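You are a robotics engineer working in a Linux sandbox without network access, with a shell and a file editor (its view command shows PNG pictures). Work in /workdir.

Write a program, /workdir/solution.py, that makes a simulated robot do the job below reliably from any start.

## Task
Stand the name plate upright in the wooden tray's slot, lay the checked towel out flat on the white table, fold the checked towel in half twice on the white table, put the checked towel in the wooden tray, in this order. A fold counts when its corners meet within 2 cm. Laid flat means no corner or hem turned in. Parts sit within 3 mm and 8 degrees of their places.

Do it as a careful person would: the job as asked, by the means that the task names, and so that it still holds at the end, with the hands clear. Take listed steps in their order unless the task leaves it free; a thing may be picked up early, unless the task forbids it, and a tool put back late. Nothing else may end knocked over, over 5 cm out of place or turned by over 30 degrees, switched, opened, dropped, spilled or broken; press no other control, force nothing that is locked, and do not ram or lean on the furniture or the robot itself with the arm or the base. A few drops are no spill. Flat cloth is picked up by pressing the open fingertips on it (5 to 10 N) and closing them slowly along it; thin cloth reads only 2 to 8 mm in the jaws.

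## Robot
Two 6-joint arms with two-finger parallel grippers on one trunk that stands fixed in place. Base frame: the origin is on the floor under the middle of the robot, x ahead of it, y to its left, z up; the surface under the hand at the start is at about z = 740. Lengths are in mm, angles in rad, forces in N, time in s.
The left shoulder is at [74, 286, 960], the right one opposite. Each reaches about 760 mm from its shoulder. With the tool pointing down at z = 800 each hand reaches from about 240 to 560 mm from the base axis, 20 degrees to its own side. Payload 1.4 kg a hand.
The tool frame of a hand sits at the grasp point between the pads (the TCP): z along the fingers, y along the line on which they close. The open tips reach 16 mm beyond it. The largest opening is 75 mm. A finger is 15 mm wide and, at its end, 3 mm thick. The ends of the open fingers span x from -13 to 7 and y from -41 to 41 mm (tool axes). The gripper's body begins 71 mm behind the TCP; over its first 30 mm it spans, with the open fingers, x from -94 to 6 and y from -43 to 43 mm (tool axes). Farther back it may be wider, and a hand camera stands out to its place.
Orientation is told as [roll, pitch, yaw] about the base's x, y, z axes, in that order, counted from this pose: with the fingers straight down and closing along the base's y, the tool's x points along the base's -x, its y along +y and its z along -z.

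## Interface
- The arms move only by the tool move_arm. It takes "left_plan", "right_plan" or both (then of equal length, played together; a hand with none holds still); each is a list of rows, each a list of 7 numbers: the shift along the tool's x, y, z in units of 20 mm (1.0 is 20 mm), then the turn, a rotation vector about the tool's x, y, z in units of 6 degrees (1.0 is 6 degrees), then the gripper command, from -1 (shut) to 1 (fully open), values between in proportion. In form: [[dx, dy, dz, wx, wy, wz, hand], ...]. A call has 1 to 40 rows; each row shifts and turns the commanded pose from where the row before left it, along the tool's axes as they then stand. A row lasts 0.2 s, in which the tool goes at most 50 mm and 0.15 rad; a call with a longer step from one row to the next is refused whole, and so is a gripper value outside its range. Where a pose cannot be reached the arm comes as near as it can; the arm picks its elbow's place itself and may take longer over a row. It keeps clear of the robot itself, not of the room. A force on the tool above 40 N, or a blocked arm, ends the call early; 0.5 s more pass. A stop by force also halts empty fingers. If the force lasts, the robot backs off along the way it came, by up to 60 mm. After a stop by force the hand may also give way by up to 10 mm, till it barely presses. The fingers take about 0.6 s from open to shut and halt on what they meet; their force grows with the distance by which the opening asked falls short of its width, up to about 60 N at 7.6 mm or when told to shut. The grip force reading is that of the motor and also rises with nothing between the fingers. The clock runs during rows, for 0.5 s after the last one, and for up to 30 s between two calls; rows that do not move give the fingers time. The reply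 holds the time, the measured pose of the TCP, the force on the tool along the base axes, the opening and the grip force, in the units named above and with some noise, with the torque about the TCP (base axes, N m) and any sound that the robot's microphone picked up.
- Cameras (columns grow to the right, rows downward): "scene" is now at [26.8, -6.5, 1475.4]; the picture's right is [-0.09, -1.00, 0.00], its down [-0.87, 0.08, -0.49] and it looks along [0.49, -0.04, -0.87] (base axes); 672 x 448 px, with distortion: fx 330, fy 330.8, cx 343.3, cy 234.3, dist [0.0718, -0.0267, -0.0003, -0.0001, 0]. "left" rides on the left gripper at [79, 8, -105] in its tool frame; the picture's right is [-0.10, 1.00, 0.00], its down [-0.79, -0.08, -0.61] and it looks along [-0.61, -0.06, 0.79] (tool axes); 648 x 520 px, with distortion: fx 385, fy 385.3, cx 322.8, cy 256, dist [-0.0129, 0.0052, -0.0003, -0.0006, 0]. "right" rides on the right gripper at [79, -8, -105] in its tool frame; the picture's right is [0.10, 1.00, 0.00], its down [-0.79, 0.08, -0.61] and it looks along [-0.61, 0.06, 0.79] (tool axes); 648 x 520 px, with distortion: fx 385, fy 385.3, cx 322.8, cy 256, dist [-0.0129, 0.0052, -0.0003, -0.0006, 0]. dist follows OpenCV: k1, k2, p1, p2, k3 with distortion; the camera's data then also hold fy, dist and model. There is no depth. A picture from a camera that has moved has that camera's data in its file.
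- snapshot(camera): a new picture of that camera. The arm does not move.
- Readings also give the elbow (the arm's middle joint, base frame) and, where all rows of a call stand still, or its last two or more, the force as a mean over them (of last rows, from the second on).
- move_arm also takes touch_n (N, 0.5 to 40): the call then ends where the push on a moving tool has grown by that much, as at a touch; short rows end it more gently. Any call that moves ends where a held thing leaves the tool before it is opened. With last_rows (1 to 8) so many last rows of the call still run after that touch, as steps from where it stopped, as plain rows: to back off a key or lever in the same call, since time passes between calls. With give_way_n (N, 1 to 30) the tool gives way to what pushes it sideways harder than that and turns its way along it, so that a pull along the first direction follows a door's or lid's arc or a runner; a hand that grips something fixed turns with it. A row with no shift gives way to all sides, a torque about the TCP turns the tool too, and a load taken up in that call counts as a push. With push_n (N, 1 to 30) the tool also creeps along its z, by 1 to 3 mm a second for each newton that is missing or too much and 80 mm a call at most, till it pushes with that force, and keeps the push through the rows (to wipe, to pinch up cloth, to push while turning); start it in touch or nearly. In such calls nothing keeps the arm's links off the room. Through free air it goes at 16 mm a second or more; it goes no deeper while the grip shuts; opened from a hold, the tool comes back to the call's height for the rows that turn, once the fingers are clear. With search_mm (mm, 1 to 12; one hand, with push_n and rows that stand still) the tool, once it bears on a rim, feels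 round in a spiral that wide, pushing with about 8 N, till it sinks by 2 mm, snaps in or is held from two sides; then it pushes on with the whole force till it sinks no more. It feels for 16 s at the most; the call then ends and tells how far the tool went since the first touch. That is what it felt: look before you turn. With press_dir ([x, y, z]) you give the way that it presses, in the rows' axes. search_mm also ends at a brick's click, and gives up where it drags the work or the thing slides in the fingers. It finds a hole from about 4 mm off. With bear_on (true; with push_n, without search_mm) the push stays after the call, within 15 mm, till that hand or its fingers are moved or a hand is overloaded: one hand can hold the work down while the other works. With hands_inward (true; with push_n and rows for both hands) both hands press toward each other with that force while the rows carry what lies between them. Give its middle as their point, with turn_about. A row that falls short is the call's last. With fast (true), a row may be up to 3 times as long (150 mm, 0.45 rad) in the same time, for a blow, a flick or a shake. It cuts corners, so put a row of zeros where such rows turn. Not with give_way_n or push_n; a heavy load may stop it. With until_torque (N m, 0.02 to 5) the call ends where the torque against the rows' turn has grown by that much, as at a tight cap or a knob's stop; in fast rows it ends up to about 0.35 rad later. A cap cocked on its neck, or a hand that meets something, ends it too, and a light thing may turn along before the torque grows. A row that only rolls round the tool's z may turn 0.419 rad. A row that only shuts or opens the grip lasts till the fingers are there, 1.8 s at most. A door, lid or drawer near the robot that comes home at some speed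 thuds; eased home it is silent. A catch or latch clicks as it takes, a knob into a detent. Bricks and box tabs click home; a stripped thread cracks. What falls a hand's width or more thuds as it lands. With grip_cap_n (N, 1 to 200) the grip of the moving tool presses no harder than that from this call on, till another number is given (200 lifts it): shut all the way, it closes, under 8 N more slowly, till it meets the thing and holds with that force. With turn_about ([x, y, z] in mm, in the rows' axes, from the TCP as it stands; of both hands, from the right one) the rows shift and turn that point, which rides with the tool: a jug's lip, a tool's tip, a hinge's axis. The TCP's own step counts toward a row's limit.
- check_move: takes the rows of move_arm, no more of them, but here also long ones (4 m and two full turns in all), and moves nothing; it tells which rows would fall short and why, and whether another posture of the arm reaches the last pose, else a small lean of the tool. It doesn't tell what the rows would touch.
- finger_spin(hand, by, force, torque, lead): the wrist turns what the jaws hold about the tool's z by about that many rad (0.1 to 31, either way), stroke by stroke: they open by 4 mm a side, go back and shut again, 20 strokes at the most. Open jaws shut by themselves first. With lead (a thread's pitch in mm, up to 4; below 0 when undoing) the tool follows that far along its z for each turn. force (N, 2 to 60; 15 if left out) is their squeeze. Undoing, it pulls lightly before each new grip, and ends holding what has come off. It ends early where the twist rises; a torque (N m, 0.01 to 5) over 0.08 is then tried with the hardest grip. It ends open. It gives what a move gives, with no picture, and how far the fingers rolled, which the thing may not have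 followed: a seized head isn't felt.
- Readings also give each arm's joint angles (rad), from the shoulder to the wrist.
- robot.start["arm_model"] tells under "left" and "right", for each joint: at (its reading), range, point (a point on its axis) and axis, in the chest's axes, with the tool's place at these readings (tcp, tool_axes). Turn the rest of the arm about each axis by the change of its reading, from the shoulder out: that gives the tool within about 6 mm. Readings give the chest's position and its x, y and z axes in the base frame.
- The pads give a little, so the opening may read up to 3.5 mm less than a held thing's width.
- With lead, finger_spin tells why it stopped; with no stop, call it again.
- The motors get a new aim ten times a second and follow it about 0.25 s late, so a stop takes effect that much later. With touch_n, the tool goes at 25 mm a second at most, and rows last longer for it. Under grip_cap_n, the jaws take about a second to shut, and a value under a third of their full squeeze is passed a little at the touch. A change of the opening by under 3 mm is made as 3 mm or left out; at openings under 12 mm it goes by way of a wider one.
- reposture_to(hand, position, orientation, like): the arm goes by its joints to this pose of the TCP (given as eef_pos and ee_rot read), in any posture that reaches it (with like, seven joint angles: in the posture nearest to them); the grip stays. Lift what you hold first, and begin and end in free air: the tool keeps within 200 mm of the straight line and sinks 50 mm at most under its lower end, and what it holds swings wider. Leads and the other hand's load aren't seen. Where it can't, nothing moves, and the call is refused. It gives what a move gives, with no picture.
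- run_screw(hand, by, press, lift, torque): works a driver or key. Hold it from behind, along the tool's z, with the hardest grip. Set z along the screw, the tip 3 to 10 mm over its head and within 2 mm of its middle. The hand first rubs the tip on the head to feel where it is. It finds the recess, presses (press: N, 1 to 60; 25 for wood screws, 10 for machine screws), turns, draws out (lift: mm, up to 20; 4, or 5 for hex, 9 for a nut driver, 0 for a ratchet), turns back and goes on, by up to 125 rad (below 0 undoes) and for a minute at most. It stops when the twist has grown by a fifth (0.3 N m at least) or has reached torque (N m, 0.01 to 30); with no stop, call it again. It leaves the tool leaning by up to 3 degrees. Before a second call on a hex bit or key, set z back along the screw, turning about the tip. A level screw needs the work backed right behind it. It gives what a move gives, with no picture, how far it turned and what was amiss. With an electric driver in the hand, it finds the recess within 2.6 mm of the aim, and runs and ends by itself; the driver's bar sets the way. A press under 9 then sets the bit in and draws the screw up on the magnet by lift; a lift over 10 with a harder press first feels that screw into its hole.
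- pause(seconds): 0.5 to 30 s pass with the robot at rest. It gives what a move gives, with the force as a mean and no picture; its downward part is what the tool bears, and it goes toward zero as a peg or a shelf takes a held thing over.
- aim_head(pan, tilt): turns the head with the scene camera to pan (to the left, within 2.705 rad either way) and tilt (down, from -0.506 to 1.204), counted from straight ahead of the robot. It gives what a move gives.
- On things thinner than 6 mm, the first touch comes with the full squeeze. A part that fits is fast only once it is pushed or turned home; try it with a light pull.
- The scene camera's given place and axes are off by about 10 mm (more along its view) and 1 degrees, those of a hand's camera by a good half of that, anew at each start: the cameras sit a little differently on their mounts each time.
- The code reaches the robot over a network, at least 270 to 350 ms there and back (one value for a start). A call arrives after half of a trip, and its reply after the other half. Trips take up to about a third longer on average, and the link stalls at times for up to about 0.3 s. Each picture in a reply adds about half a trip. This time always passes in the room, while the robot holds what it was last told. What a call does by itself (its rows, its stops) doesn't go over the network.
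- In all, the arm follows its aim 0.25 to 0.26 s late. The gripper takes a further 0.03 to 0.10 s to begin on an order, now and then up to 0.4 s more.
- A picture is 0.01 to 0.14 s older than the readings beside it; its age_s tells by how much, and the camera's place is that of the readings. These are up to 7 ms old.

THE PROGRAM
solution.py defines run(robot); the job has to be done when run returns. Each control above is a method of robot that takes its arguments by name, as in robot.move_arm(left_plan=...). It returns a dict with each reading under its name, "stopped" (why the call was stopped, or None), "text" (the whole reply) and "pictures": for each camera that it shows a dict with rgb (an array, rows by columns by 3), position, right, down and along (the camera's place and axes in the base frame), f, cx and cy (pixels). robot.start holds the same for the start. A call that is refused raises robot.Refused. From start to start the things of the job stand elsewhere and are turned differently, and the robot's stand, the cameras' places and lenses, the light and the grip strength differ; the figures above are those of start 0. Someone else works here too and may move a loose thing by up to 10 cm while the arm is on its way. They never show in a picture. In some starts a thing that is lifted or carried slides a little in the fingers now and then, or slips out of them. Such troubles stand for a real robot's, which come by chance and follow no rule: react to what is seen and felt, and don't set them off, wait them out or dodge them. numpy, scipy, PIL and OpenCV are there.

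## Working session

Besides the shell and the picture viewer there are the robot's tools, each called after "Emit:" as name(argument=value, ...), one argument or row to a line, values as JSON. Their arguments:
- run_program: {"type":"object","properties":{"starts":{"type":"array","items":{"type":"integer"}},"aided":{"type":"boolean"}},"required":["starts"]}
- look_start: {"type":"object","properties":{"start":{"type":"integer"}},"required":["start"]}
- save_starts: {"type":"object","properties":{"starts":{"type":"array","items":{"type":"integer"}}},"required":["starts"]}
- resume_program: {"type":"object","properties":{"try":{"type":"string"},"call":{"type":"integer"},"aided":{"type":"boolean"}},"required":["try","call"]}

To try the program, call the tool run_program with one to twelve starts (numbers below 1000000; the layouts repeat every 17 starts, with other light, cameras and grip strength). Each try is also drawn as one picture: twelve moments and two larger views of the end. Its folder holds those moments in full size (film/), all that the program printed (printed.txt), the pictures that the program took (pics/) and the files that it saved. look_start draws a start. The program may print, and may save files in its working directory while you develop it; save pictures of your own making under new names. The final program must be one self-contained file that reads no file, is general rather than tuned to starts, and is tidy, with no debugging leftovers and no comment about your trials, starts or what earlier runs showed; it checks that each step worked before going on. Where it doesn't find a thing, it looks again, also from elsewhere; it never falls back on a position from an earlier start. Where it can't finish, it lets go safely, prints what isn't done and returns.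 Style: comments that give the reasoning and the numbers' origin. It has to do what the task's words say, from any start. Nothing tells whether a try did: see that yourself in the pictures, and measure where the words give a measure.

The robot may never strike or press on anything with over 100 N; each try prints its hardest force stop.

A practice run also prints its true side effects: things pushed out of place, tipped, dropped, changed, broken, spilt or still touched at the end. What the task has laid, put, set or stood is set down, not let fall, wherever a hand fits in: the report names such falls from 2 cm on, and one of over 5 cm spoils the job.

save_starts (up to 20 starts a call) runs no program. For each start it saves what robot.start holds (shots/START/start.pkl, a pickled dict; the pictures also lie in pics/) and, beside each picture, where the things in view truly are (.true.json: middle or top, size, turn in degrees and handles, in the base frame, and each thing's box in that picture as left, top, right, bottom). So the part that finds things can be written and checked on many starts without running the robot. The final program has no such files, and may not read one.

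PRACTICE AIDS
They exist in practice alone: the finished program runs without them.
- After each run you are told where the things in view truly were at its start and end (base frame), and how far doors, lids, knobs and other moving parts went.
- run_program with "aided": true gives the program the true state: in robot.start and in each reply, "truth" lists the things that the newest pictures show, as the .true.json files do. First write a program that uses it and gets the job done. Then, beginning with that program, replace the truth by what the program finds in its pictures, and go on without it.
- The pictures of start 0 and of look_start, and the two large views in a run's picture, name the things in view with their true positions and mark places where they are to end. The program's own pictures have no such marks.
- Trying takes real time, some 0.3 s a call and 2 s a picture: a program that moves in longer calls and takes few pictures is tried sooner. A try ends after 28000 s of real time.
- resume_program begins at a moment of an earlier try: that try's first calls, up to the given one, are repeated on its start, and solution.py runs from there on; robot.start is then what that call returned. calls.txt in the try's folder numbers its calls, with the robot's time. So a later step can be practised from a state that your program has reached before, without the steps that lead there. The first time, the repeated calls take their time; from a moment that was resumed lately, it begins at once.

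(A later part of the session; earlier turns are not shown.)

```bash
cd /workdir; cat src/k_cloth.py
```

```text
# ---------------------------------------------------------------- handling cloth

PINCH_MM = 44.0          # narrower jaws raise too low a pleat to hold
LAYERS_MM = 60.0         # jaws this wide raise the layers underneath too
HEM_GRIP = vec(14, 32)   # from the side and from the held hem: the sides then hang straight
LOW_Z = TABLE_Z + 15     # fingertips at the end of a lay-down
STRIP_Z = TABLE_Z + 45   # down to here the strip of cloth beyond the fingers hangs free
WIDE_SPAN = 260.0        # upright grippers that face each other need this much,
LEAN_SPAN = 160.0        # and this much if both lean back by LEAN
LEAN = np.radians(22)

# Where to pinch, the heading along which the jaws are to close, and the heading toward the towel's middle.
Spot = namedtuple("Spot", "point closing inward lean", defaults=[0.0])
Hold = namedtuple("Hold", "turn lean")        # turn: the heading toward the towel's middle, counted from the hand's yaw


class Lost(Exception):
    """The towel isn't in the hand, or not where it was seen: look again."""


class OutOfReach(Lost):
    """No pose of the hand gets to that spot."""


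def both(angle):
    """A direction for the left hand and its mirror image for the right one."""
    return {hand: SIDE[hand] * np.radians(angle) for hand in HANDS}


def yaw_of(R):
    return heading(R[:, 1]) - np.pi / 2


def shifted(spot, shift):
    return spot._replace(point=spot.point + shift)


def by_hand(spots):
    return dict(zip(HANDS, sorted(spots, key=lambda spot: -spot.point[1])))


def glide(start, end, high, low):
    """The way of a lay-down. It sinks at 45 degrees and then levels out, so that the hand outruns the cloth it pays out."""
    return [np.r_[start + s * (end - start), low + (high - low) * (1 - s) ** 1.4] for s in np.linspace(0, 1, 8)]


class ClothHands:
    """Pinches, stretches and lays down. The towel is stiff and keeps its creases. So the jaws close along
    its threads (a slanting crease turns a corner in), each hand turns with the cloth it holds, and cloth is
    always laid down trailing, which draws it flat."""

    def __init__(self, station):
        self.station, self.body = station, station.body
        self.holds = {}
        for arm in self.body.arm.values():
            arm.floor = self.floor

    def floor(self, points):
        """The height of the table, the tray, the name plate or the robot's stand, with some room round them."""
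        stand = (points[..., 0] < 170) & (np.abs(points[..., 1]) < 420)
        points = into(self.station.tray, points)
        tray, plate = (np.abs(points) < TRAY_HALF + 25).all(-1), (np.abs(points - (BOX_X, 0)) < (55, 75)).all(-1)
        return np.select([stand, plate, tray], [895, RIM_Z + 35, RIM_Z], TABLE_Z)

    def look(self):
        return self.station.look_at_table(self.holds)

    def room(self, half=TOWEL[0] / 2 + 40):
        """The table's near and far x, and the y nearest to the robot's that has that much free table on both sides."""
        (near, right), (far, left) = self.station.table
        rim = out_of(self.station.tray, TRAY_HALF * SQUARE)[:, 1]
        right, left = (right, rim.min()) if self.station.near == "left" else (rim.max(), left)
        spare = min(half, (left - right) / 2)
        return near, far, float(np.clip(0, right + spare, left - spare))

    def nearer_hand(self, point):
        return "left" if point[1] > 0 else "right"

    def azimuth(self, hand, point):
        return heading(point - self.body.arm[hand].base[:2])

    def pinch_pose(self, hand, spot, slew=20):
        """Of the two yaws that close the jaws that way, the one whose camera looks at the cloth, if the arm allows."""
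        low, high = self.station.table
        wish = heading(along(spot.inward) + 0.3 * along(self.azimuth(hand, spot.point) - SIDE[hand] * 0.5))
        yaw = wish + wrap(spot.closing + np.pi / 2 - wish, np.pi)
        if ((spot.point > low + 20) & (spot.point < high - 60)).all():
            for turn, off in [(0, 10)] + [(np.pi, 10)] * (not spot.lean) + [(0, slew)] + [(np.pi, slew)] * (not spot.lean):
                pose = self.body.arm[hand].reach(at_height(spot.point, TABLE_Z), yaw + turn, spot.lean, True, off)
                if pose is not None:
                    return pose
        raise OutOfReach("%s %s" % (hand, spot.point))

    def within_reach(self, spots):
        try:
            return all([self.pinch_pose(hand, spot) for hand, spot in spots.items()])
        except OutOfReach:
            return False

    def hover(self, poses, height, grip):
        self.body.move({h: (p + height * UP, R) for h, (p, R) in poses.items()}, by_joints=True, grip=grip)
        self.body.settle(poses)

    def peer(self, spots, height):
        """Each hand's own view of its spot from that height; backing off keeps the spot between the fingers."""
        poses = {}
        for hand, spot in spots.items():
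            p, R = self.pinch_pose(hand, spot, 60)
            p, arm = p + height * UP, self.body.arm[hand]
            back = p - 0.6 * (height - 30) * along(yaw_of(R))
            poses[hand] = (back, R) if arm.fits(back, R, 0.05) else (p, R) if arm.fits(p, R, 0.03) else (
                arm.reach(at_height(spot.point, TABLE_Z + height), yaw_of(R)))
            if poses[hand] is None:
                raise OutOfReach
        self.hover(poses, 0, 1.0)
        return {hand: Top(self.body.look(hand), self.station.table, self.station.tray) for hand in spots}

    def match(self, spots, top):
        """The scene camera is off by up to 20 mm, half the pattern's period. So each hand looks for the
        towel's outline from high up, and then for the checks round its spot. Returns the shifts and the close views."""
        shifts = dict.fromkeys(spots, vec(0, 0))
        for height, radius, reach in ((150, 240, 36), (30, 70, 14)):
            views = self.peer({h: shifted(spot, shifts[h]) for h, spot in spots.items()}, height)
            for hand, close in views.items():
                shifts[hand], likeness = top.offset(close, spots[hand].point, shifts[hand], radius, reach)
                if likeness < 0.76:
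                    raise Lost
        return shifts, views

    def take(self, spots, top, jaws=PINCH_MM):
        shifts = self.match(spots, top)[0]
        self.pinch({hand: shifted(spot, shifts[hand]) for hand, spot in spots.items()}, jaws)

    def press_depth(self, hand, p):
        """The arm is the softer the farther it reaches."""
        return PRESS + 0.06 * max(norm((p - self.body.arm[hand].base)[:2]) - 420, -60)

    def level(self, hands):
        """Half a degree of roll puts all the load on one fingertip, which then only drags the cloth. The
        torque (0.15 N m or more) tells which one, so each hand rolls till it turns round."""
        body, sides = self.body, dict.fromkeys(hands, 0)
        for _ in range(5):
            goals = {}
            for hand, before in list(sides.items()):
                p, R = body.aim(hand)
                axis = unit(np.cross(UP, R[:, 1]))
                torque = axis @ body.now[hand + "_moment"]
                print("   level", hand[0], "%.2f" % torque)
                sides[hand] = side = np.sign(torque) * (abs(torque) > 0.08)
                if side:
                    axes = rot(np.radians(0.45 if side == -before else 0.9) * side * axis) @ R
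                    goals[hand] = p + TIP * (R - axes)[:, 2], axes
                if side in (0, -before):
                    del sides[hand]
            if goals:
                body.move(goals, rest=int(bool(sides)))
            if not sides:
                return

    def pinch(self, spots, jaws=PINCH_MM):
        """Presses the open fingertips on the cloth and closes them along it."""
        body = self.body
        poses = {hand: self.pinch_pose(hand, spot, 30) for hand, spot in spots.items()}
        self.hover(poses, np.clip(min(body.tip(hand)[2] for hand in spots) - TABLE_Z - 8, 22, 55), opening(jaws))
        depths = {hand: self.press_depth(hand, p) + 0.4 * (jaws - PINCH_MM) for hand, (p, _) in poses.items()}
        body.move({h: [(p + 12 * UP, R), (p - depths[h] * UP, R)] for h, (p, R) in poses.items()}, step=9, rest=1)
        self.level(poses)
        felt = {h: (np.degrees(body.pose(h)[1][2, 1]), body.pose(h)[1][:, 0] @ body.now[h + "_moment"], body.tip(h)[2] - TABLE_Z, body.now[h + "_wrist_force"][2]) for h in poses}
        if body.jaws(poses, -1.0, rows=int(jaws / 8)):
            body.jaws(poses, -1.0, rows=2)          # a pleat that gives way can end the call early
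        body.move({h: (p + 16 * UP, R) for h, (p, R) in poses.items()}, step=14)
        for hand, (p, R) in poses.items():
            dev_pinch(body, hand, poses[hand], felt[hand])
            if body.width(hand) > 0.5:
                self.holds[hand] = Hold(spots[hand].inward - yaw_of(R), spots[hand].lean)
        if any(hand not in self.holds for hand in spots):
            raise Lost

    def inward(self, hand):
        return yaw_of(self.body.aim(hand)[1]) + self.holds[hand].turn

    def carry(self, ways, step=30):
        """ways: for each hand a list of places for its fingertips, each with the heading that its cloth is to have there."""
        goals = {}
        for hand, way in ways.items():
            turn, lean = self.holds[hand]
            goals[hand] = [self.body.arm[hand].hold(tip, inward - turn, lean) for tip, inward in way]
            if any(pose is None for pose in goals[hand]):
                raise Lost("no hold %s %s" % (hand, way))
        stopped = self.body.move(goals, step=step, by_joints=True)
        if stopped: print("STOP", stopped[:70], {h: self.body.tip(h).round() for h in ways})
        if stopped or any(self.body.width(hand) < 0.3 for hand in ways):
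            raise Lost

    def carry_pair(self, way, span, inward, step=25):
        self.carry({h: [(middle + vec(0, SIDE[h] * span / 2, 0), inward[h]) for middle in way] for h in HANDS}, step)

    def stretch(self, middle, most, inward):
        """Lifts the towel, turns it square to the robot and moves the hands apart till it holds them back; returns that span."""
        body, ways = self.body, {}
        left, right = (body.tip(hand) for hand in HANDS)
        span, turn = min(max(norm(left - right) - 15, WIDE_SPAN), most - 8), heading(left - right) - np.pi / 2
        for hand in HANDS:
            ways[hand] = [(s * middle + (1 - s) * (left + right) / 2 + SIDE[hand] * span / 2 * along(np.pi / 2 + share * turn),
                           self.inward(hand) if share == 1 else inward[hand] + share * turn) for s, share in ((0.25, 1), (0.65, 0.5), (1, 0))]
        self.carry(ways)
        while True:
            lag = sum(SIDE[h] * (body.aim(h)[0] - body.pose(h)[0])[1] for h in HANDS)
            if lag > 12 or span >= most:
                print("  span %.0f lag %.0f" % (span, lag))
                return span - np.clip(lag - 6, 0, 20)
            span = min(span + 22, most)
            self.carry_pair([middle], span, inward)

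    def release(self, slides, level=TABLE_Z, press=1.0, jaws=PINCH_MM):
        """The fingertips open while they press on the table: that spreads the pleat again. Sliding
        meanwhile, they spread it to that side only."""
        body, lands, strokes, ups = self.body, {}, {}, {}
        for hand, slide in slides.items():
            p, R = body.aim(hand)
            p, R = body.arm[hand].reach(at_height(p + TIP * R[:, 2] + slide, level), yaw_of(R),
                                        self.holds.pop(hand).lean, True, 40) or (p + slide, R)
            down = p - press * (self.press_depth(hand, p) - 6) * UP
            lands[hand], ups[hand] = [(p - slide + 8 * UP, R), (down - slide, R)], (p + 60 * UP, R)
            strokes[hand] = [(down - max(1 - s, 0) * slide, R, opening(min(s + 0.2, 1) * (jaws + 8)))
                             for s in np.linspace(0, 1.2, 7)]
        body.move(lands, step=9)
        body.play(strokes)
        body.move(ups, step=15)

    def let_go(self, hands):
        self.release(dict.fromkeys(hands, np.zeros(3)))

    def put_down(self):
        """Lowers whatever the hands still hold to the table and lets go; empty hands rise clear of it."""
        body = self.body
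        self.holds = {hand: hold for hand, hold in self.holds.items() if body.width(hand) > 0.3}
        tips = {hand: body.tip(hand) for hand in self.holds}
        if any(tip[2] > STRIP_Z + 15 for tip in tips.values()):
            near, _, y = self.room()
            shift = vec(max(near + 140, 400), y, 0) - np.mean(list(tips.values()), 0)
            for hand, tip in tips.items():
                tips[hand] = [body.arm[hand].hold(at_height(tip + shift, z), yaw_of(body.aim(hand)[1]), self.holds[hand].lean)
                              for z in (max(tip[2], 1000), STRIP_Z)]
            body.move({hand: way for hand, way in tips.items() if all(way)}, step=25, by_joints=True)
        if self.holds:
            self.let_go(list(self.holds))
        low = {hand: body.pose(hand) for hand in HANDS if body.tip(hand)[2] < STRIP_Z}
        if low:
            self.hover(low, 50, 1.0)

    def fold_along(self, sheet, v, way, end):
        """Both hands lift the towel by the line v mm from its hem 0-1 and lay it down, going away from
        the robot (way = 1) or toward it, with that line at x = end. The part that leads ends underneath."""
        frames = sheet.frames(vec((HEM_GRIP[0], v), (TOWEL[0] - HEM_GRIP[0], v)))
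        self.take(by_hand(Spot(frame[:2], frame[2] + np.pi / 2, frame[2] + turn) for frame, turn in zip(frames, (0, np.pi))), sheet.top)
        y, hanging = self.room()[2], max(v, TOWEL[1] - v)
        span = self.stretch(vec(450, y, TABLE_Z + hanging + 25), TOWEL[0] - 16, both(-90))
        self.carry_pair(glide(vec(end - way * (hanging + 55), y), vec(end, y), TABLE_Z + hanging + 10, LOW_Z), span, both(-90))
        self.release(dict.fromkeys(HANDS, vec(way * PINCH_MM / 2, 0, 0)))
```

```bash
cd /workdir; cat src/l_flat.py
```

```text
# ---------------------------------------------------------------- step 2: laying the towel flat

def corner_spot(frame, toward):
    """The grip at a corner, for the one of its two hems that runs more nearly toward that heading."""
    axis = int(np.sin(toward - frame[2] - np.pi / 4) > 0)
    return Spot(out_of(frame, np.roll(HEM_GRIP, axis)), frame[2] + np.pi / 2 * (1 - axis), frame[2] + np.pi / 4)


def clean_corners(sheets):
    return [corner.frame for sheet in sheets for corner in sheet.corners if corner.flaw < CLEAN]


def hem_spots(sheet, k, insets):
    """The two grips on the hem that starts at corner k, and how far apart they are on the cloth.
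    A flap that is turned in may reach 30 mm farther than it shows."""
    first, last = HEM_GRIP[0] + insets + 30 * (insets > 0)
    span = TOWEL[k % 2] - first - last
    frames = sheet.frames(out_of(CORNERS[k], vec((first, HEM_GRIP[1]), (first + span, HEM_GRIP[1])))) + (0, 0, CORNERS[k][2])
    lean = LEAN * (norm(frames[0, :2] - frames[1, :2]) < WIDE_SPAN + 50)
    return [Spot(frame[:2], frame[2] + np.pi / 2, frame[2] + turn, lean)
            for frame, turn in zip(frames, (np.pi / 4, 3 * np.pi / 4))], span


class Flattening(ClothHands):
    """Looks, does what helps most, and looks again."""

    def run(self):
        self.before, self.stalls, fetched = np.inf, 0, False       # before: the faults before the last pass
        for _ in range(30):
            top = self.look()
            sheets = top.sheets()
            dev_state(self.body, sheets)
            try:
                if not top.cloth.any():
                    raise Lost
                if sheets and self.stalls < 2 and (result := self.improve(sheets, fetched)):
                    if result == "flat":
                        return sheets[0]
                else:
                    self.before, self.stalls = np.inf, 0
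                    self.open_up(top, sheets, fetched)
                fetched = False
            except OutOfReach as lost:
                blame(lost)
                self.put_down()
                self.stalls += fetched
                fetched = True
                self.fetch(self.look())
            except Lost as lost:
                blame(lost)
                self.put_down()
                self.stalls += 1
        raise Trouble("the towel does not lie flat")

    def improve(self, sheets, fetched):
        """One step with a towel that shows some of a hem: returns "flat", "tried", or None if there is too little."""
        sheet, near = sheets[0], self.room()[0]
        faults, before, self.before = sheet.faults().sum(), self.before, np.inf
        flawed = {k for k in range(4) if sheet.corners[k].flaw > CLEAN}
        if faults <= 6:
            for k in sorted(flawed | {sheet.white_corner(), (sheet.white_corner() + 2) % 4}):
                state = self.brush(sheet, k)
                if state != "open":
                    self.turn_over(sheet, k - k % 2) if state == "tucked" else self.hem_pass(sheet, k - k % 2, vec(0, 0))
                    return "tried"
            if faults <= 1 + len(flawed) and sheet.slack() < 12:
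                if min(corner.frame[0] for corner in sheet.corners) < near:
                    raise OutOfReach
                return "flat"
        options = []
        for part in sheets[:2]:
            for k in (0, 2):
                insets = part.insets(k)
                spots, span = hem_spots(part, k, insets)
                run = spots[1].point - spots[0].point
                if min(span, norm(run)) >= LEAN_SPAN and abs(run[0]) < 1.4 * abs(run[1]):
                    reached = self.within_reach(by_hand(spots))
                    if reached or not fetched:
                        options.append((span + 50 * reached - 0.1 * spots[0].point[0], part, k, insets))
        if not options:
            return None
        _, part, k, insets = max(options, key=lambda option: option[0])
        print("  hem", k, insets)
        stalled = faults > 0.75 * before
        if stalled and part is sheet and not insets.any():
            self.turn_over(sheet, 2 - k)
        else:
            self.stalls = self.stalls + 1 if stalled else self.stalls * (before == np.inf)
            self.hem_pass(part, k, insets)
            self.before = faults
        return "tried"

    def fetch(self, top):
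        """Drags the towel within better reach, or back from over the table's edge. Fingertips that only press leave no crease."""
        if not top.cloth.any():
            return
        points, (near, _, y) = top.inner(1), self.room()
        middle, front = points.mean(0), points[:, 0].min()
        shift = vec(near + 35 - front if front < near + 8 else max(415 - middle[0], max(near - 30, 245) - front), y - middle[1])
        shift[1] *= min(1, 40 / abs(shift[1] + 1e-9)) if top.share() < 0.45 and abs(shift[1]) < 330 else 1
        print("  fetch", shift)
        point = points[np.linalg.norm(points - middle - 50 * unit(shift), axis=1).argmin()]
        hand = self.nearer_hand(point + shift / 2)
        try:
            poses = [self.pinch_pose(hand, Spot(place, self.azimuth(hand, point) + np.pi / 2, self.azimuth(hand, point)), 60)
                     for place in (point, point + shift)]
        except OutOfReach:
            return
        self.hover({hand: poses[0]}, 60, opening(LAYERS_MM))
        self.body.move({hand: [(p - (self.press_depth(hand, p) - 6) * UP, R) for p, R in poses] +
                        [(poses[1][0] + 60 * UP, poses[1][1])]}, step=12)

    def inspect(self, hand, top, point, inward):
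        """Looks closely at an end of the towel. Returns the frame of an open corner there, or None, and the view."""
        close = self.peer({hand: Spot(point, self.azimuth(hand, point) + np.pi / 2, inward)}, 70)[hand]
        frames = [frame for frame in clean_corners(close.sheets()) if norm(out_of(frame, (28, 28)) - point) < 60]
        return min(frames, key=lambda frame: norm(frame[:2] - point), default=None), close

    def take_end(self, hand, top, ends):
        """Pinches the first of these ends that proves to be an open corner, or else the first within reach."""
        plain = None
        for end in ends:
            point = top.within(end, 40)
            inward = heading(point - end)
            try:
                frame, close = self.inspect(hand, top, point, inward)
            except OutOfReach:
                continue
            if frame is not None:       # the hem whose grip turns the wrist least
                ahead = self.azimuth(hand, point) - SIDE[hand] * 0.3
                print("  corner")
                return self.pinch({hand: corner_spot(frame, ahead if np.cos(ahead - frame[2] - np.pi / 4) > 0 else ahead + np.pi)})
            shift, likeness = top.offset(close, point, vec(0, 0), 70, 18)
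            if plain is None and likeness > 0.6:
                plain = Spot(point + shift, inward + wrap(close.grain(point + shift) - inward, np.pi / 2), inward)
        if plain is None:
            raise OutOfReach
        if not self.within_reach({hand: plain}):
            plain = plain._replace(closing=plain.closing + np.pi / 2)
        self.pinch({hand: plain})

    def open_up(self, top, sheets, fetched):
        """From a heap to a roughly spread towel. It hangs from one corner and is laid down toward that
        hand's side; the other hand takes the end that trails, which is a corner or near one."""
        hand, other = OTHER[self.station.near], self.station.near
        middle, side = top.inner(1).mean(0), SIDE[hand]
        if middle[0] > 475 and not fetched:
            raise OutOfReach
        corners = sorted((frame[:2] for frame in clean_corners(sheets)), key=lambda tip: -side * tip[1])
        self.take_end(hand, top, (corners + top.ends(lambda points: np.linalg.norm(points - middle, axis=1), 3))[:4])
        x = max(self.room()[0] + 130, 400)
        way = glide(vec(x, -side * 40), vec(x, side * 460), TABLE_Z + 515, LOW_Z)[:5]
        self.carry({hand: [(at_height(self.body.tip(hand), 900), self.inward(hand))] +
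                    [(tip, -side * np.pi / 2) for tip in [way[0] + 15 * UP] + way[1:]]})
        for last in (False, True):
            top = self.look()
            dev_state(self.body, top.sheets())
            try:
                if not top.cloth.any():
                    raise Lost
                self.take_end(other, top, top.ends(lambda points: -side * points[:, 1], 1))
                break
            except Lost:
                if last:
                    raise
                self.hover({other: self.body.pose(other)}, 50, 1.0)
        self.spread()
        if self.swap():
            self.spread()
        self.let_go(list(self.holds))

    def spread(self):
        """Stretches what the two hands hold and lays it down so that the free side, which comes out best, is the near one."""
        near, _, y = self.room(norm(TOWEL) / 2 + 15)
        span, end = self.stretch(vec(430, y, 1060), 500, both(-90)), max(near + 330, 565)
        self.carry_pair(glide(vec(end - 335, y), vec(end, y), 1050, TABLE_Z + 35), span, both(-90))

    def swap(self):
        """Held along its diagonal, the towel shows a third corner, from which a hem runs to each hand.
        The hand on the shorter hem then takes that corner instead: now the two hold a long hem."""
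        top = self.look()
        sheets = top.sheets()
        dev_state(self.body, sheets)
        for frame in clean_corners(sheets):
            tips = {hand: into(frame, self.body.tip(hand)) for hand in HANDS}
            if all(-50 < tip.min() < 110 and tip.max() > 170 for tip in tips.values()):
                hand = min(HANDS, key=lambda h: tips[h].max())
                print("  swap", hand, tips)
                self.let_go([hand])
                frame = self.inspect(hand, top, out_of(frame, (28, 28)), frame[2] + np.pi / 4)[0]
                if frame is not None:
                    self.pinch({hand: corner_spot(frame, heading(self.body.tip(OTHER[hand])[:2] - frame[:2]))})
                return frame is not None
        return False

    def hem_pass(self, sheet, k, insets):
        """Lifts the towel by a long hem, so that whatever is turned in can fall open, and lays it down with the
        same face up: going away from the robot (way = 1) if that is the far hem."""
        spots, span = hem_spots(sheet, k, insets)
        hands = by_hand(spots)
        self.take(hands, sheet.top)
        near, far, y = self.room()
        way = 1 if hands["left"] is spots[1] else -1
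        inward, y = both(-90 - 45 * way), y + way * (insets[0] - insets[1]) / 2
        high = TABLE_Z + 17 + min(np.hypot(TOWEL[1] - HEM_GRIP[1], insets.max()), 380)
        span = self.stretch(vec(450, y, high + 15), span + 12, inward)
        end = max(near + 275, 525) if way > 0 else max(near + 80, 325)
        start = end - 330 if way > 0 else min(far - 60, 700)
        self.carry_pair(glide(vec(start, y), vec(end, y), high, STRIP_Z), span, inward)
        self.set_down(vec(way, 0, 0))

    def set_down(self, out):
        """Lets go of a hem. The strip beyond the fingers hangs along them, so they swing
        outward first: it then lands pointing outward instead of being tucked under."""
        body, goals = self.body, {}
        for hand, hold in self.holds.items():
            p, R = body.aim(hand)
            tips = p + TIP * R[:, 2], at_height(p + TIP * R[:, 2] + 13 * out, LOW_Z)
            for tilt in np.radians((35, 25, 15)):
                axes = rot(tilt * np.cross(out, UP)) @ tool_down(yaw_of(R), hold.lean)
                poses = [(tip - TIP * axes[:, 2], axes) for tip in tips]
                if hand not in goals and all(body.arm[hand].fits(*pose) for pose in poses):
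                    goals[hand] = poses
        if goals:
            body.move(goals, step=20, by_joints=True)
        self.release(dict.fromkeys(HANDS, 32 * out))

    def brush(self, sheet, k):
        """Looks closely at corner k. A small flap is too light to fall open, so the shut fingers stroke it
        outward and press it down. Returns "open", "brushed" or, if that didn't help, "tucked" (under)."""
        frame, body = sheet.corners[k].frame, self.body
        inward = frame[2] + np.pi / 4
        spot = Spot(out_of(frame, (16, 16)), inward, inward)
        hand = self.nearer_hand(spot.point - sheet.place(TOWEL / 2))
        shifts, views = self.match({hand: spot}, sheet.top)
        before = sheet.tip_ink(k, views[hand], shifts[hand])
        if before > 0.7:
            return "open"
        p, R = self.pinch_pose(hand, shifted(spot, shifts[hand] - 10 * along(inward)[:2]), 60)
        inside = p + 65 * along(inward)
        body.move({hand: (inside + 45 * UP, R)}, grip=-1.0, rest=1)
        body.move({hand: [(inside + 5 * UP, R), (p + 5 * UP, R), (p - 10 * UP, R), (p + 30 * UP, R)]}, step=9)
        close = self.peer({hand: shifted(spot, shifts[hand])}, 30)[hand]
        after = sheet.tip_ink(k, close, sheet.top.offset(close, spot.point, shifts[hand], 70, 14)[0])
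        return "tucked" if after < min(before + 0.15, 0.35) else "brushed"

    def turn_over(self, sheet, hem):
        """What is tucked under stays so however the towel is laid down. A fold off the middle brings the
        underside of that hem into the open, 100 mm wide; a pass from there leaves the towel turned over."""
        near = self.room()[0]
        way = 1 if sheet.place(vec(TOWEL[0] / 2, hem * TOWEL[1] / 2))[0] > sheet.place(TOWEL / 2)[0] else -1
        print("  turn over", hem, way)
        self.fold_along(sheet, TOWEL[1] / 2 + 50 * (1 - hem), way, max(near + 225, 490) if way > 0 else max(near + 50, 310))
        top = self.look()
        reds = top.reds()
        sheets = top.sheets(reds[way * reds[:, 0] < (way * reds[:, 0]).min() + 70]) if len(reds) else []
        dev_state(self.body, sheets)
        if not sheets:
            raise Lost
        sheet = sheets[0]
        hem = min((0, 2), key=lambda k: np.abs(sheet.on_cloth[:, 1] - k * TOWEL[1] / 2).mean())
        insets = sheet.insets(hem)
        for k in range(2):
            if insets[k] <= 3 * CHECK and (sheet.corners[hem + k].flaw > CLEAN or hem + k == sheet.white_corner()):
                self.brush(sheet, hem + k)
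                insets[k] = 0
        if hem_spots(sheet, hem, insets)[1] >= LEAN_SPAN:
            self.hem_pass(sheet, hem, insets)
```

```bash
cd /workdir; cat src/m_fold.py; cat src/dev.py; cat exp_cloth.py
```

```text
# ---------------------------------------------------------------- steps 3 and 4: folding, and into the tray

FOLDED = {1: TOWEL * (1, 0.5), 2: TOWEL / 2}


class Folding(ClothHands):
    """A flap flipped over by its corners keeps the creases of the pinch. So each fold is made by lifting the
    towel by the fold line and laying it down trailing; the corners then miss by twice the pinch's error."""

    def run(self, folds=0):
        for _ in range(10):
            try:
                if folds == 0:
                    self.fold_along(Flattening(self.station).run(), TOWEL[1] / 2, -1, max(self.room()[0] + 60, 340))
                else:
                    top, frame = self.packet(FOLDED[folds])
                    if frame is None:
                        folds = 0
                        continue
                    if folds == 2:
                        return self.stow(top, frame)
                    self.fold_across(top, frame)
                folds += 1
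            except Lost as lost:
                blame(lost)
                self.put_down()
        raise Trouble("the towel is not folded")

    def packet(self, size):
        """The view and the frame, x along its length, of the folded towel; None for the frame if it isn't of that
        size. Corners that miss by 20 mm make it 10 mm wider across the fold."""
        top = self.look()
        sheets = top.sheets()
        if not sheets:
            return top, None
        frame, seen = sheets[0].outline()
        if seen[0] < seen[1]:
            frame, seen = frame + (0, 0, np.pi / 2), seen[::-1]
        dev_fold(self.body, frame, seen, sheets[0])
        return top, frame if (np.abs(seen - size) < 16).all() else None

    def take_layers(self, hand, spot, top):
        """A single layer reads 2.6 mm at the most in the jaws."""
        self.take({hand: spot}, top, LAYERS_MM)
        if self.body.width(hand) < 2.75:
            self.release({hand: np.zeros(3)}, jaws=LAYERS_MM)
            raise Lost

    def fold_across(self, top, frame):
        """One hand takes both layers in the middle, and turns the fold toward the robot."""
        hand, ahead = self.nearer_hand(frame), wrap(frame[2] + np.pi / 2, np.pi)
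        self.take_layers(hand, Spot(frame[:2], frame[2], ahead), top)
        near, _, y = self.room(FOLDED[2][1] / 2 + 70)
        end, height = vec(max(near + 70, 345), y), TABLE_Z + FOLDED[2][0]
        above, way = at_height(frame, height + 30), glide(end + (FOLDED[2][0] + 55, 0), end, height + 10, LOW_Z)
        self.carry({hand: [(above, ahead)] + [(tip, -SIDE[hand] * np.pi / 2) for tip in [above, way[0] + 15 * UP] + way]}, step=20)
        self.release({hand: vec(-LAYERS_MM / 2, 0, 0)}, jaws=LAYERS_MM)

    def stow(self, top, frame):
        """The hand on the tray's side takes all four layers behind the second fold, and lays them into the tray."""
        hand, ahead, tray = self.station.near, wrap(frame[2], np.pi), self.station.tray
        self.take_layers(hand, Spot(frame[:2] - (FOLDED[2][0] / 2) * along(ahead)[:2], ahead, ahead), top)
        hanging = FOLDED[2][0] - 30
        way = glide(out_of(tray, (TRAY_HALF[0] + 5, 0)), out_of(tray, (-85, 0)), RIM_Z + hanging - 5, TRAY_FLOOR + 16)
        self.carry({hand: [(at_height(frame, RIM_Z + hanging + 50), ahead)] + [(tip, tray[2]) for tip in [way[0] + 55 * UP] + way]}, step=20)
        self.release({hand: -10 * along(tray[2])}, TRAY_FLOOR + 6, 0.0)
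        self.look()
        dev_fold(self.body, tray, vec(0, 0), None)


# ---- development aids
import time as _time, pickle as _pickle
np.set_printoptions(precision=1, suppress=True, linewidth=220)
rad = np.radians
import builtins as _b
say = _b.print
if __name__ == '<run_path>':
    def print(*a, **k):
        with open('log.txt', 'a') as f: _b.print(*a, **k, file=f)


class Spy:
    def __init__(self, robot, verbose=True):
        self._r = robot; self.start = robot.start; self.Refused = robot.Refused; self.n = 0; self.truth = robot.start.get('truth'); self.v = verbose
        self.log = []
        self.last = robot.start

    def __getattr__(self, name):
        f = getattr(self._r, name)
        def call(**k):
            t0 = _time.time()
            r = f(**k); self.n += 1
            if r.get('truth'): self.truth = r['truth']
            if 'left_eef_pos' in r: self.last = r
            if name == 'snapshot':
                rec = dict(pic=r['pictures'][k['camera']], truth=r.get('truth'), cam=k['camera'], state={a: b for a, b in self.last.items() if a not in ('pictures', 'text', 'truth', 'arm_model')})
                rec['pic'] = dict(rec['pic']); rec['png'] = cv2.imencode('.png', rec['pic'].pop('rgb')[:, :, ::-1])[1].tobytes()
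                _pickle.dump(rec, open('s%03d_%s.pkl' % (self.n, k['camera']), 'wb'))
                if self.v: print('#%d snap %s' % (self.n, k['camera']))
            elif name == 'move_arm' and self.v:
                s = ''
                for h in HANDS:
                    if h + '_plan' in k:
                        s += ' %s n%d p%s r%s F%s w%.1f g%.0f' % (h[0], len(k[h + '_plan']), np.array(r[h + '_eef_pos']), np.degrees(r[h + '_ee_rot']), np.array(r[h + '_wrist_force']), r[h + '_grip_width'], r[h + '_grip_force'])
                extra = [l for l in r['text'].split('\n') if not l.startswith(('stopped', 'time', 'left_', 'right_', 'left joints', 'right joints', 'chest', 'head'))]
                print('#%d t%.1f%s %s %s real %.1f' % (self.n, r['time'], s, (r['stopped'] or '')[:90], extra or '', _time.time() - t0))
            return r
        return call

    def thing(self, name):
        for t in self.truth or []:
            if t['name'] == name: return t


def dev_pinch(body, h, pose, felt=(0, 0, 0, 0)):
    t = body.robot.thing('checked towel'); p = pose[0] + TIP * pose[1][:, 2]
    d = np.linalg.norm(np.array(t['own_corners'])[:, :2] - p[:2], axis=1) if t else np.zeros(1)
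    print('#%d %s %d,%d y%d w%.1f c%d d%.0f r%.1f M%.2f z%.0f F%.0f' % (body.robot.n, h[0], p[0], p[1], np.degrees(wrap(heading(pose[1][:, 1]) - np.pi / 2)), body.width(h), d.argmin(), d.min(), *felt))


def dev_state(body, sheets):
    t = body.robot.thing('checked towel'); s = sheets[0] if sheets else None
    print('#%d t%.0f open %s' % (body.robot.n, body.now['time'], t and '%s(%s)' % (t['lies_open'], ','.join('%d' % (c[2] - 741) for c in t['own_corners']))), [len(x.members) for x in sheets[:3]],
          s and '%s faults %d slack %.0f' % (' '.join('%.2f' % c.flaw for c in s.corners), s.faults().sum(), s.slack()))
    if body.now['time'] > LIMIT: raise Trouble('time')


def dev_fold(body, frame, seen, sheet):
    t = body.robot.thing('checked towel'); c = np.array(t['own_corners']) if t else np.zeros((4, 3))
    print('#%d t%.0f FOLD' % (body.robot.n, body.now['time']), frame[:2].round(), np.degrees(frame[2]).round(), seen.round(), sheet and len(sheet.members), 'true',
          ' '.join('%d,%d,%d' % (*into(frame, q), q[2] - 741) for q in c), 'gaps', [int(norm(c[a] - c[b])) for a, b in ((0, 1), (2, 3), (0, 3), (1, 2), (0, 2), (1, 3))])


LIMIT = 1e9


def resumed(robot, cal):
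    r = Spy(robot, False); s = Station.__new__(Station); b = s.body = Body.__new__(Body); s.robot = b.robot = r
    b.now = r.pause(seconds=0.5); A = np.array
    b.arm = {h: Arm(ARM_MODEL[h], A(b.now["chest position"], float)) for h in HANDS}
    for h in HANDS: b.arm[h].error = A(cal['error'][h])
    b.grip = {h: 1.0 if b.width(h) > 60 else opening(b.width(h)) if b.width(h) > 8 else -1.0 for h in HANDS}
    b.told = {h: b.reading(h) for h in HANDS}
    b.mount = {c: A(m) for c, m in cal['mount'].items()}; b.seat = {h: (A(p), A(R)) for h, (p, R) in cal['seat'].items()}
    s.tray, s.table, s.near = A(cal['tray']), tuple(A(cal['table'])), 'right'
    save_cal(s)
    return r, s


def save_cal(s):
    _pickle.dump((s.tray, s.body.mount, {h: s.body.arm[h].error for h in HANDS}, s.table), open('cal.pkl', 'wb'))


def blame(e):
    import traceback
    print(type(e).__name__, ' '.join('%s:%d' % (x.name, x.lineno) for x in traceback.extract_tb(e.__traceback__)[1:]), e)


ARM_MODEL = {'left': {'at': [0.77405, 0.30491, 0.0, 1.56032, 1.27357, 1.57446, 0.77004], 'range': [[-2.58309, 3.01942], [-1.53589, 2.05949], [0.0, 0.0], [0.03491, 3.05433], [-1.53589, 1.53589], [0.03491, 3.10669], [-2.05949, 2.05949]], 'point': [[60.0, 300.0, -40.9], [74.3, 286.0, 0.0], [74.3, 286.0, 0.0], [131.0, 230.6, 251.8], [311.1, 54.5, 238.1], [339.5, 26.8, 164.2], [311.4, 54.4, 128.8]], 'axis': [[0.0, 0.0, -1.0], [0.6991, 0.715, 0.0], [0.0, 0.0, 0.0], [0.6991, 0.715, 0.0], [0.6991, 0.715, 0.0], [0.715, -0.6991, 0.0028], [-0.0046, -0.0007, 1.0]], 'slides': [False, False, False, False, False, False, False], 'tcp': [268.0, 54.7, -2.4], 'tool_axes': [[-1.0, 0.004, -0.0046], [0.004, 1.0, 0.0007], [0.0046, 0.0007, -1.0]]}, 'right': {'at': [0.46565, 0.14364, 0.0, 1.60727, 1.38876, 1.56661, 0.46408], 'range':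 [[-2.58309, 3.01942], [-1.53589, 2.05949], [0.0, 0.0], [0.03491, 3.05433], [-1.53589, 1.53589], [0.03491, 3.10669], [-2.05949, 2.05949]], 'point': [[60.0, -300.0, -40.9], [77.9, -291.0, 0.0], [77.9, -291.0, 0.0], [111.6, -274.0, 261.3], [336.6, -161.0, 276.4], [372.0, -143.2, 202.5], [336.7, -160.8, 167.1]], 'axis': [[0.0, 0.0, 1.0], [-0.4491, 0.8935, 0.0], [0.0, 0.0, 0.0], [-0.4491, 0.8935, 0.0], [-0.4491, 0.8935, 0.0], [-0.8935, -0.4491, -0.0021], [0.0, 0.0046, -1.0]], 'slides': [False, False, False, False, False, False, False], 'tcp': [292.7, -160.2, 36.1], 'tool_axes': [[-1.0, -0.0016, 0.0], [-0.0016, 1.0, 0.0046], [0.0, 0.0046, -1.0]]}}
def run(robot):
    r=Spy(robot,False); s=Station(r); s.survey(); s.feel_table(); save_cal(s); f=Folding(s)
    try: f.run(); say('done',s.body.now['time'])
    except Exception as e: blame(e); say('not done', repr(e)); f.put_down()
LIMIT=520
```

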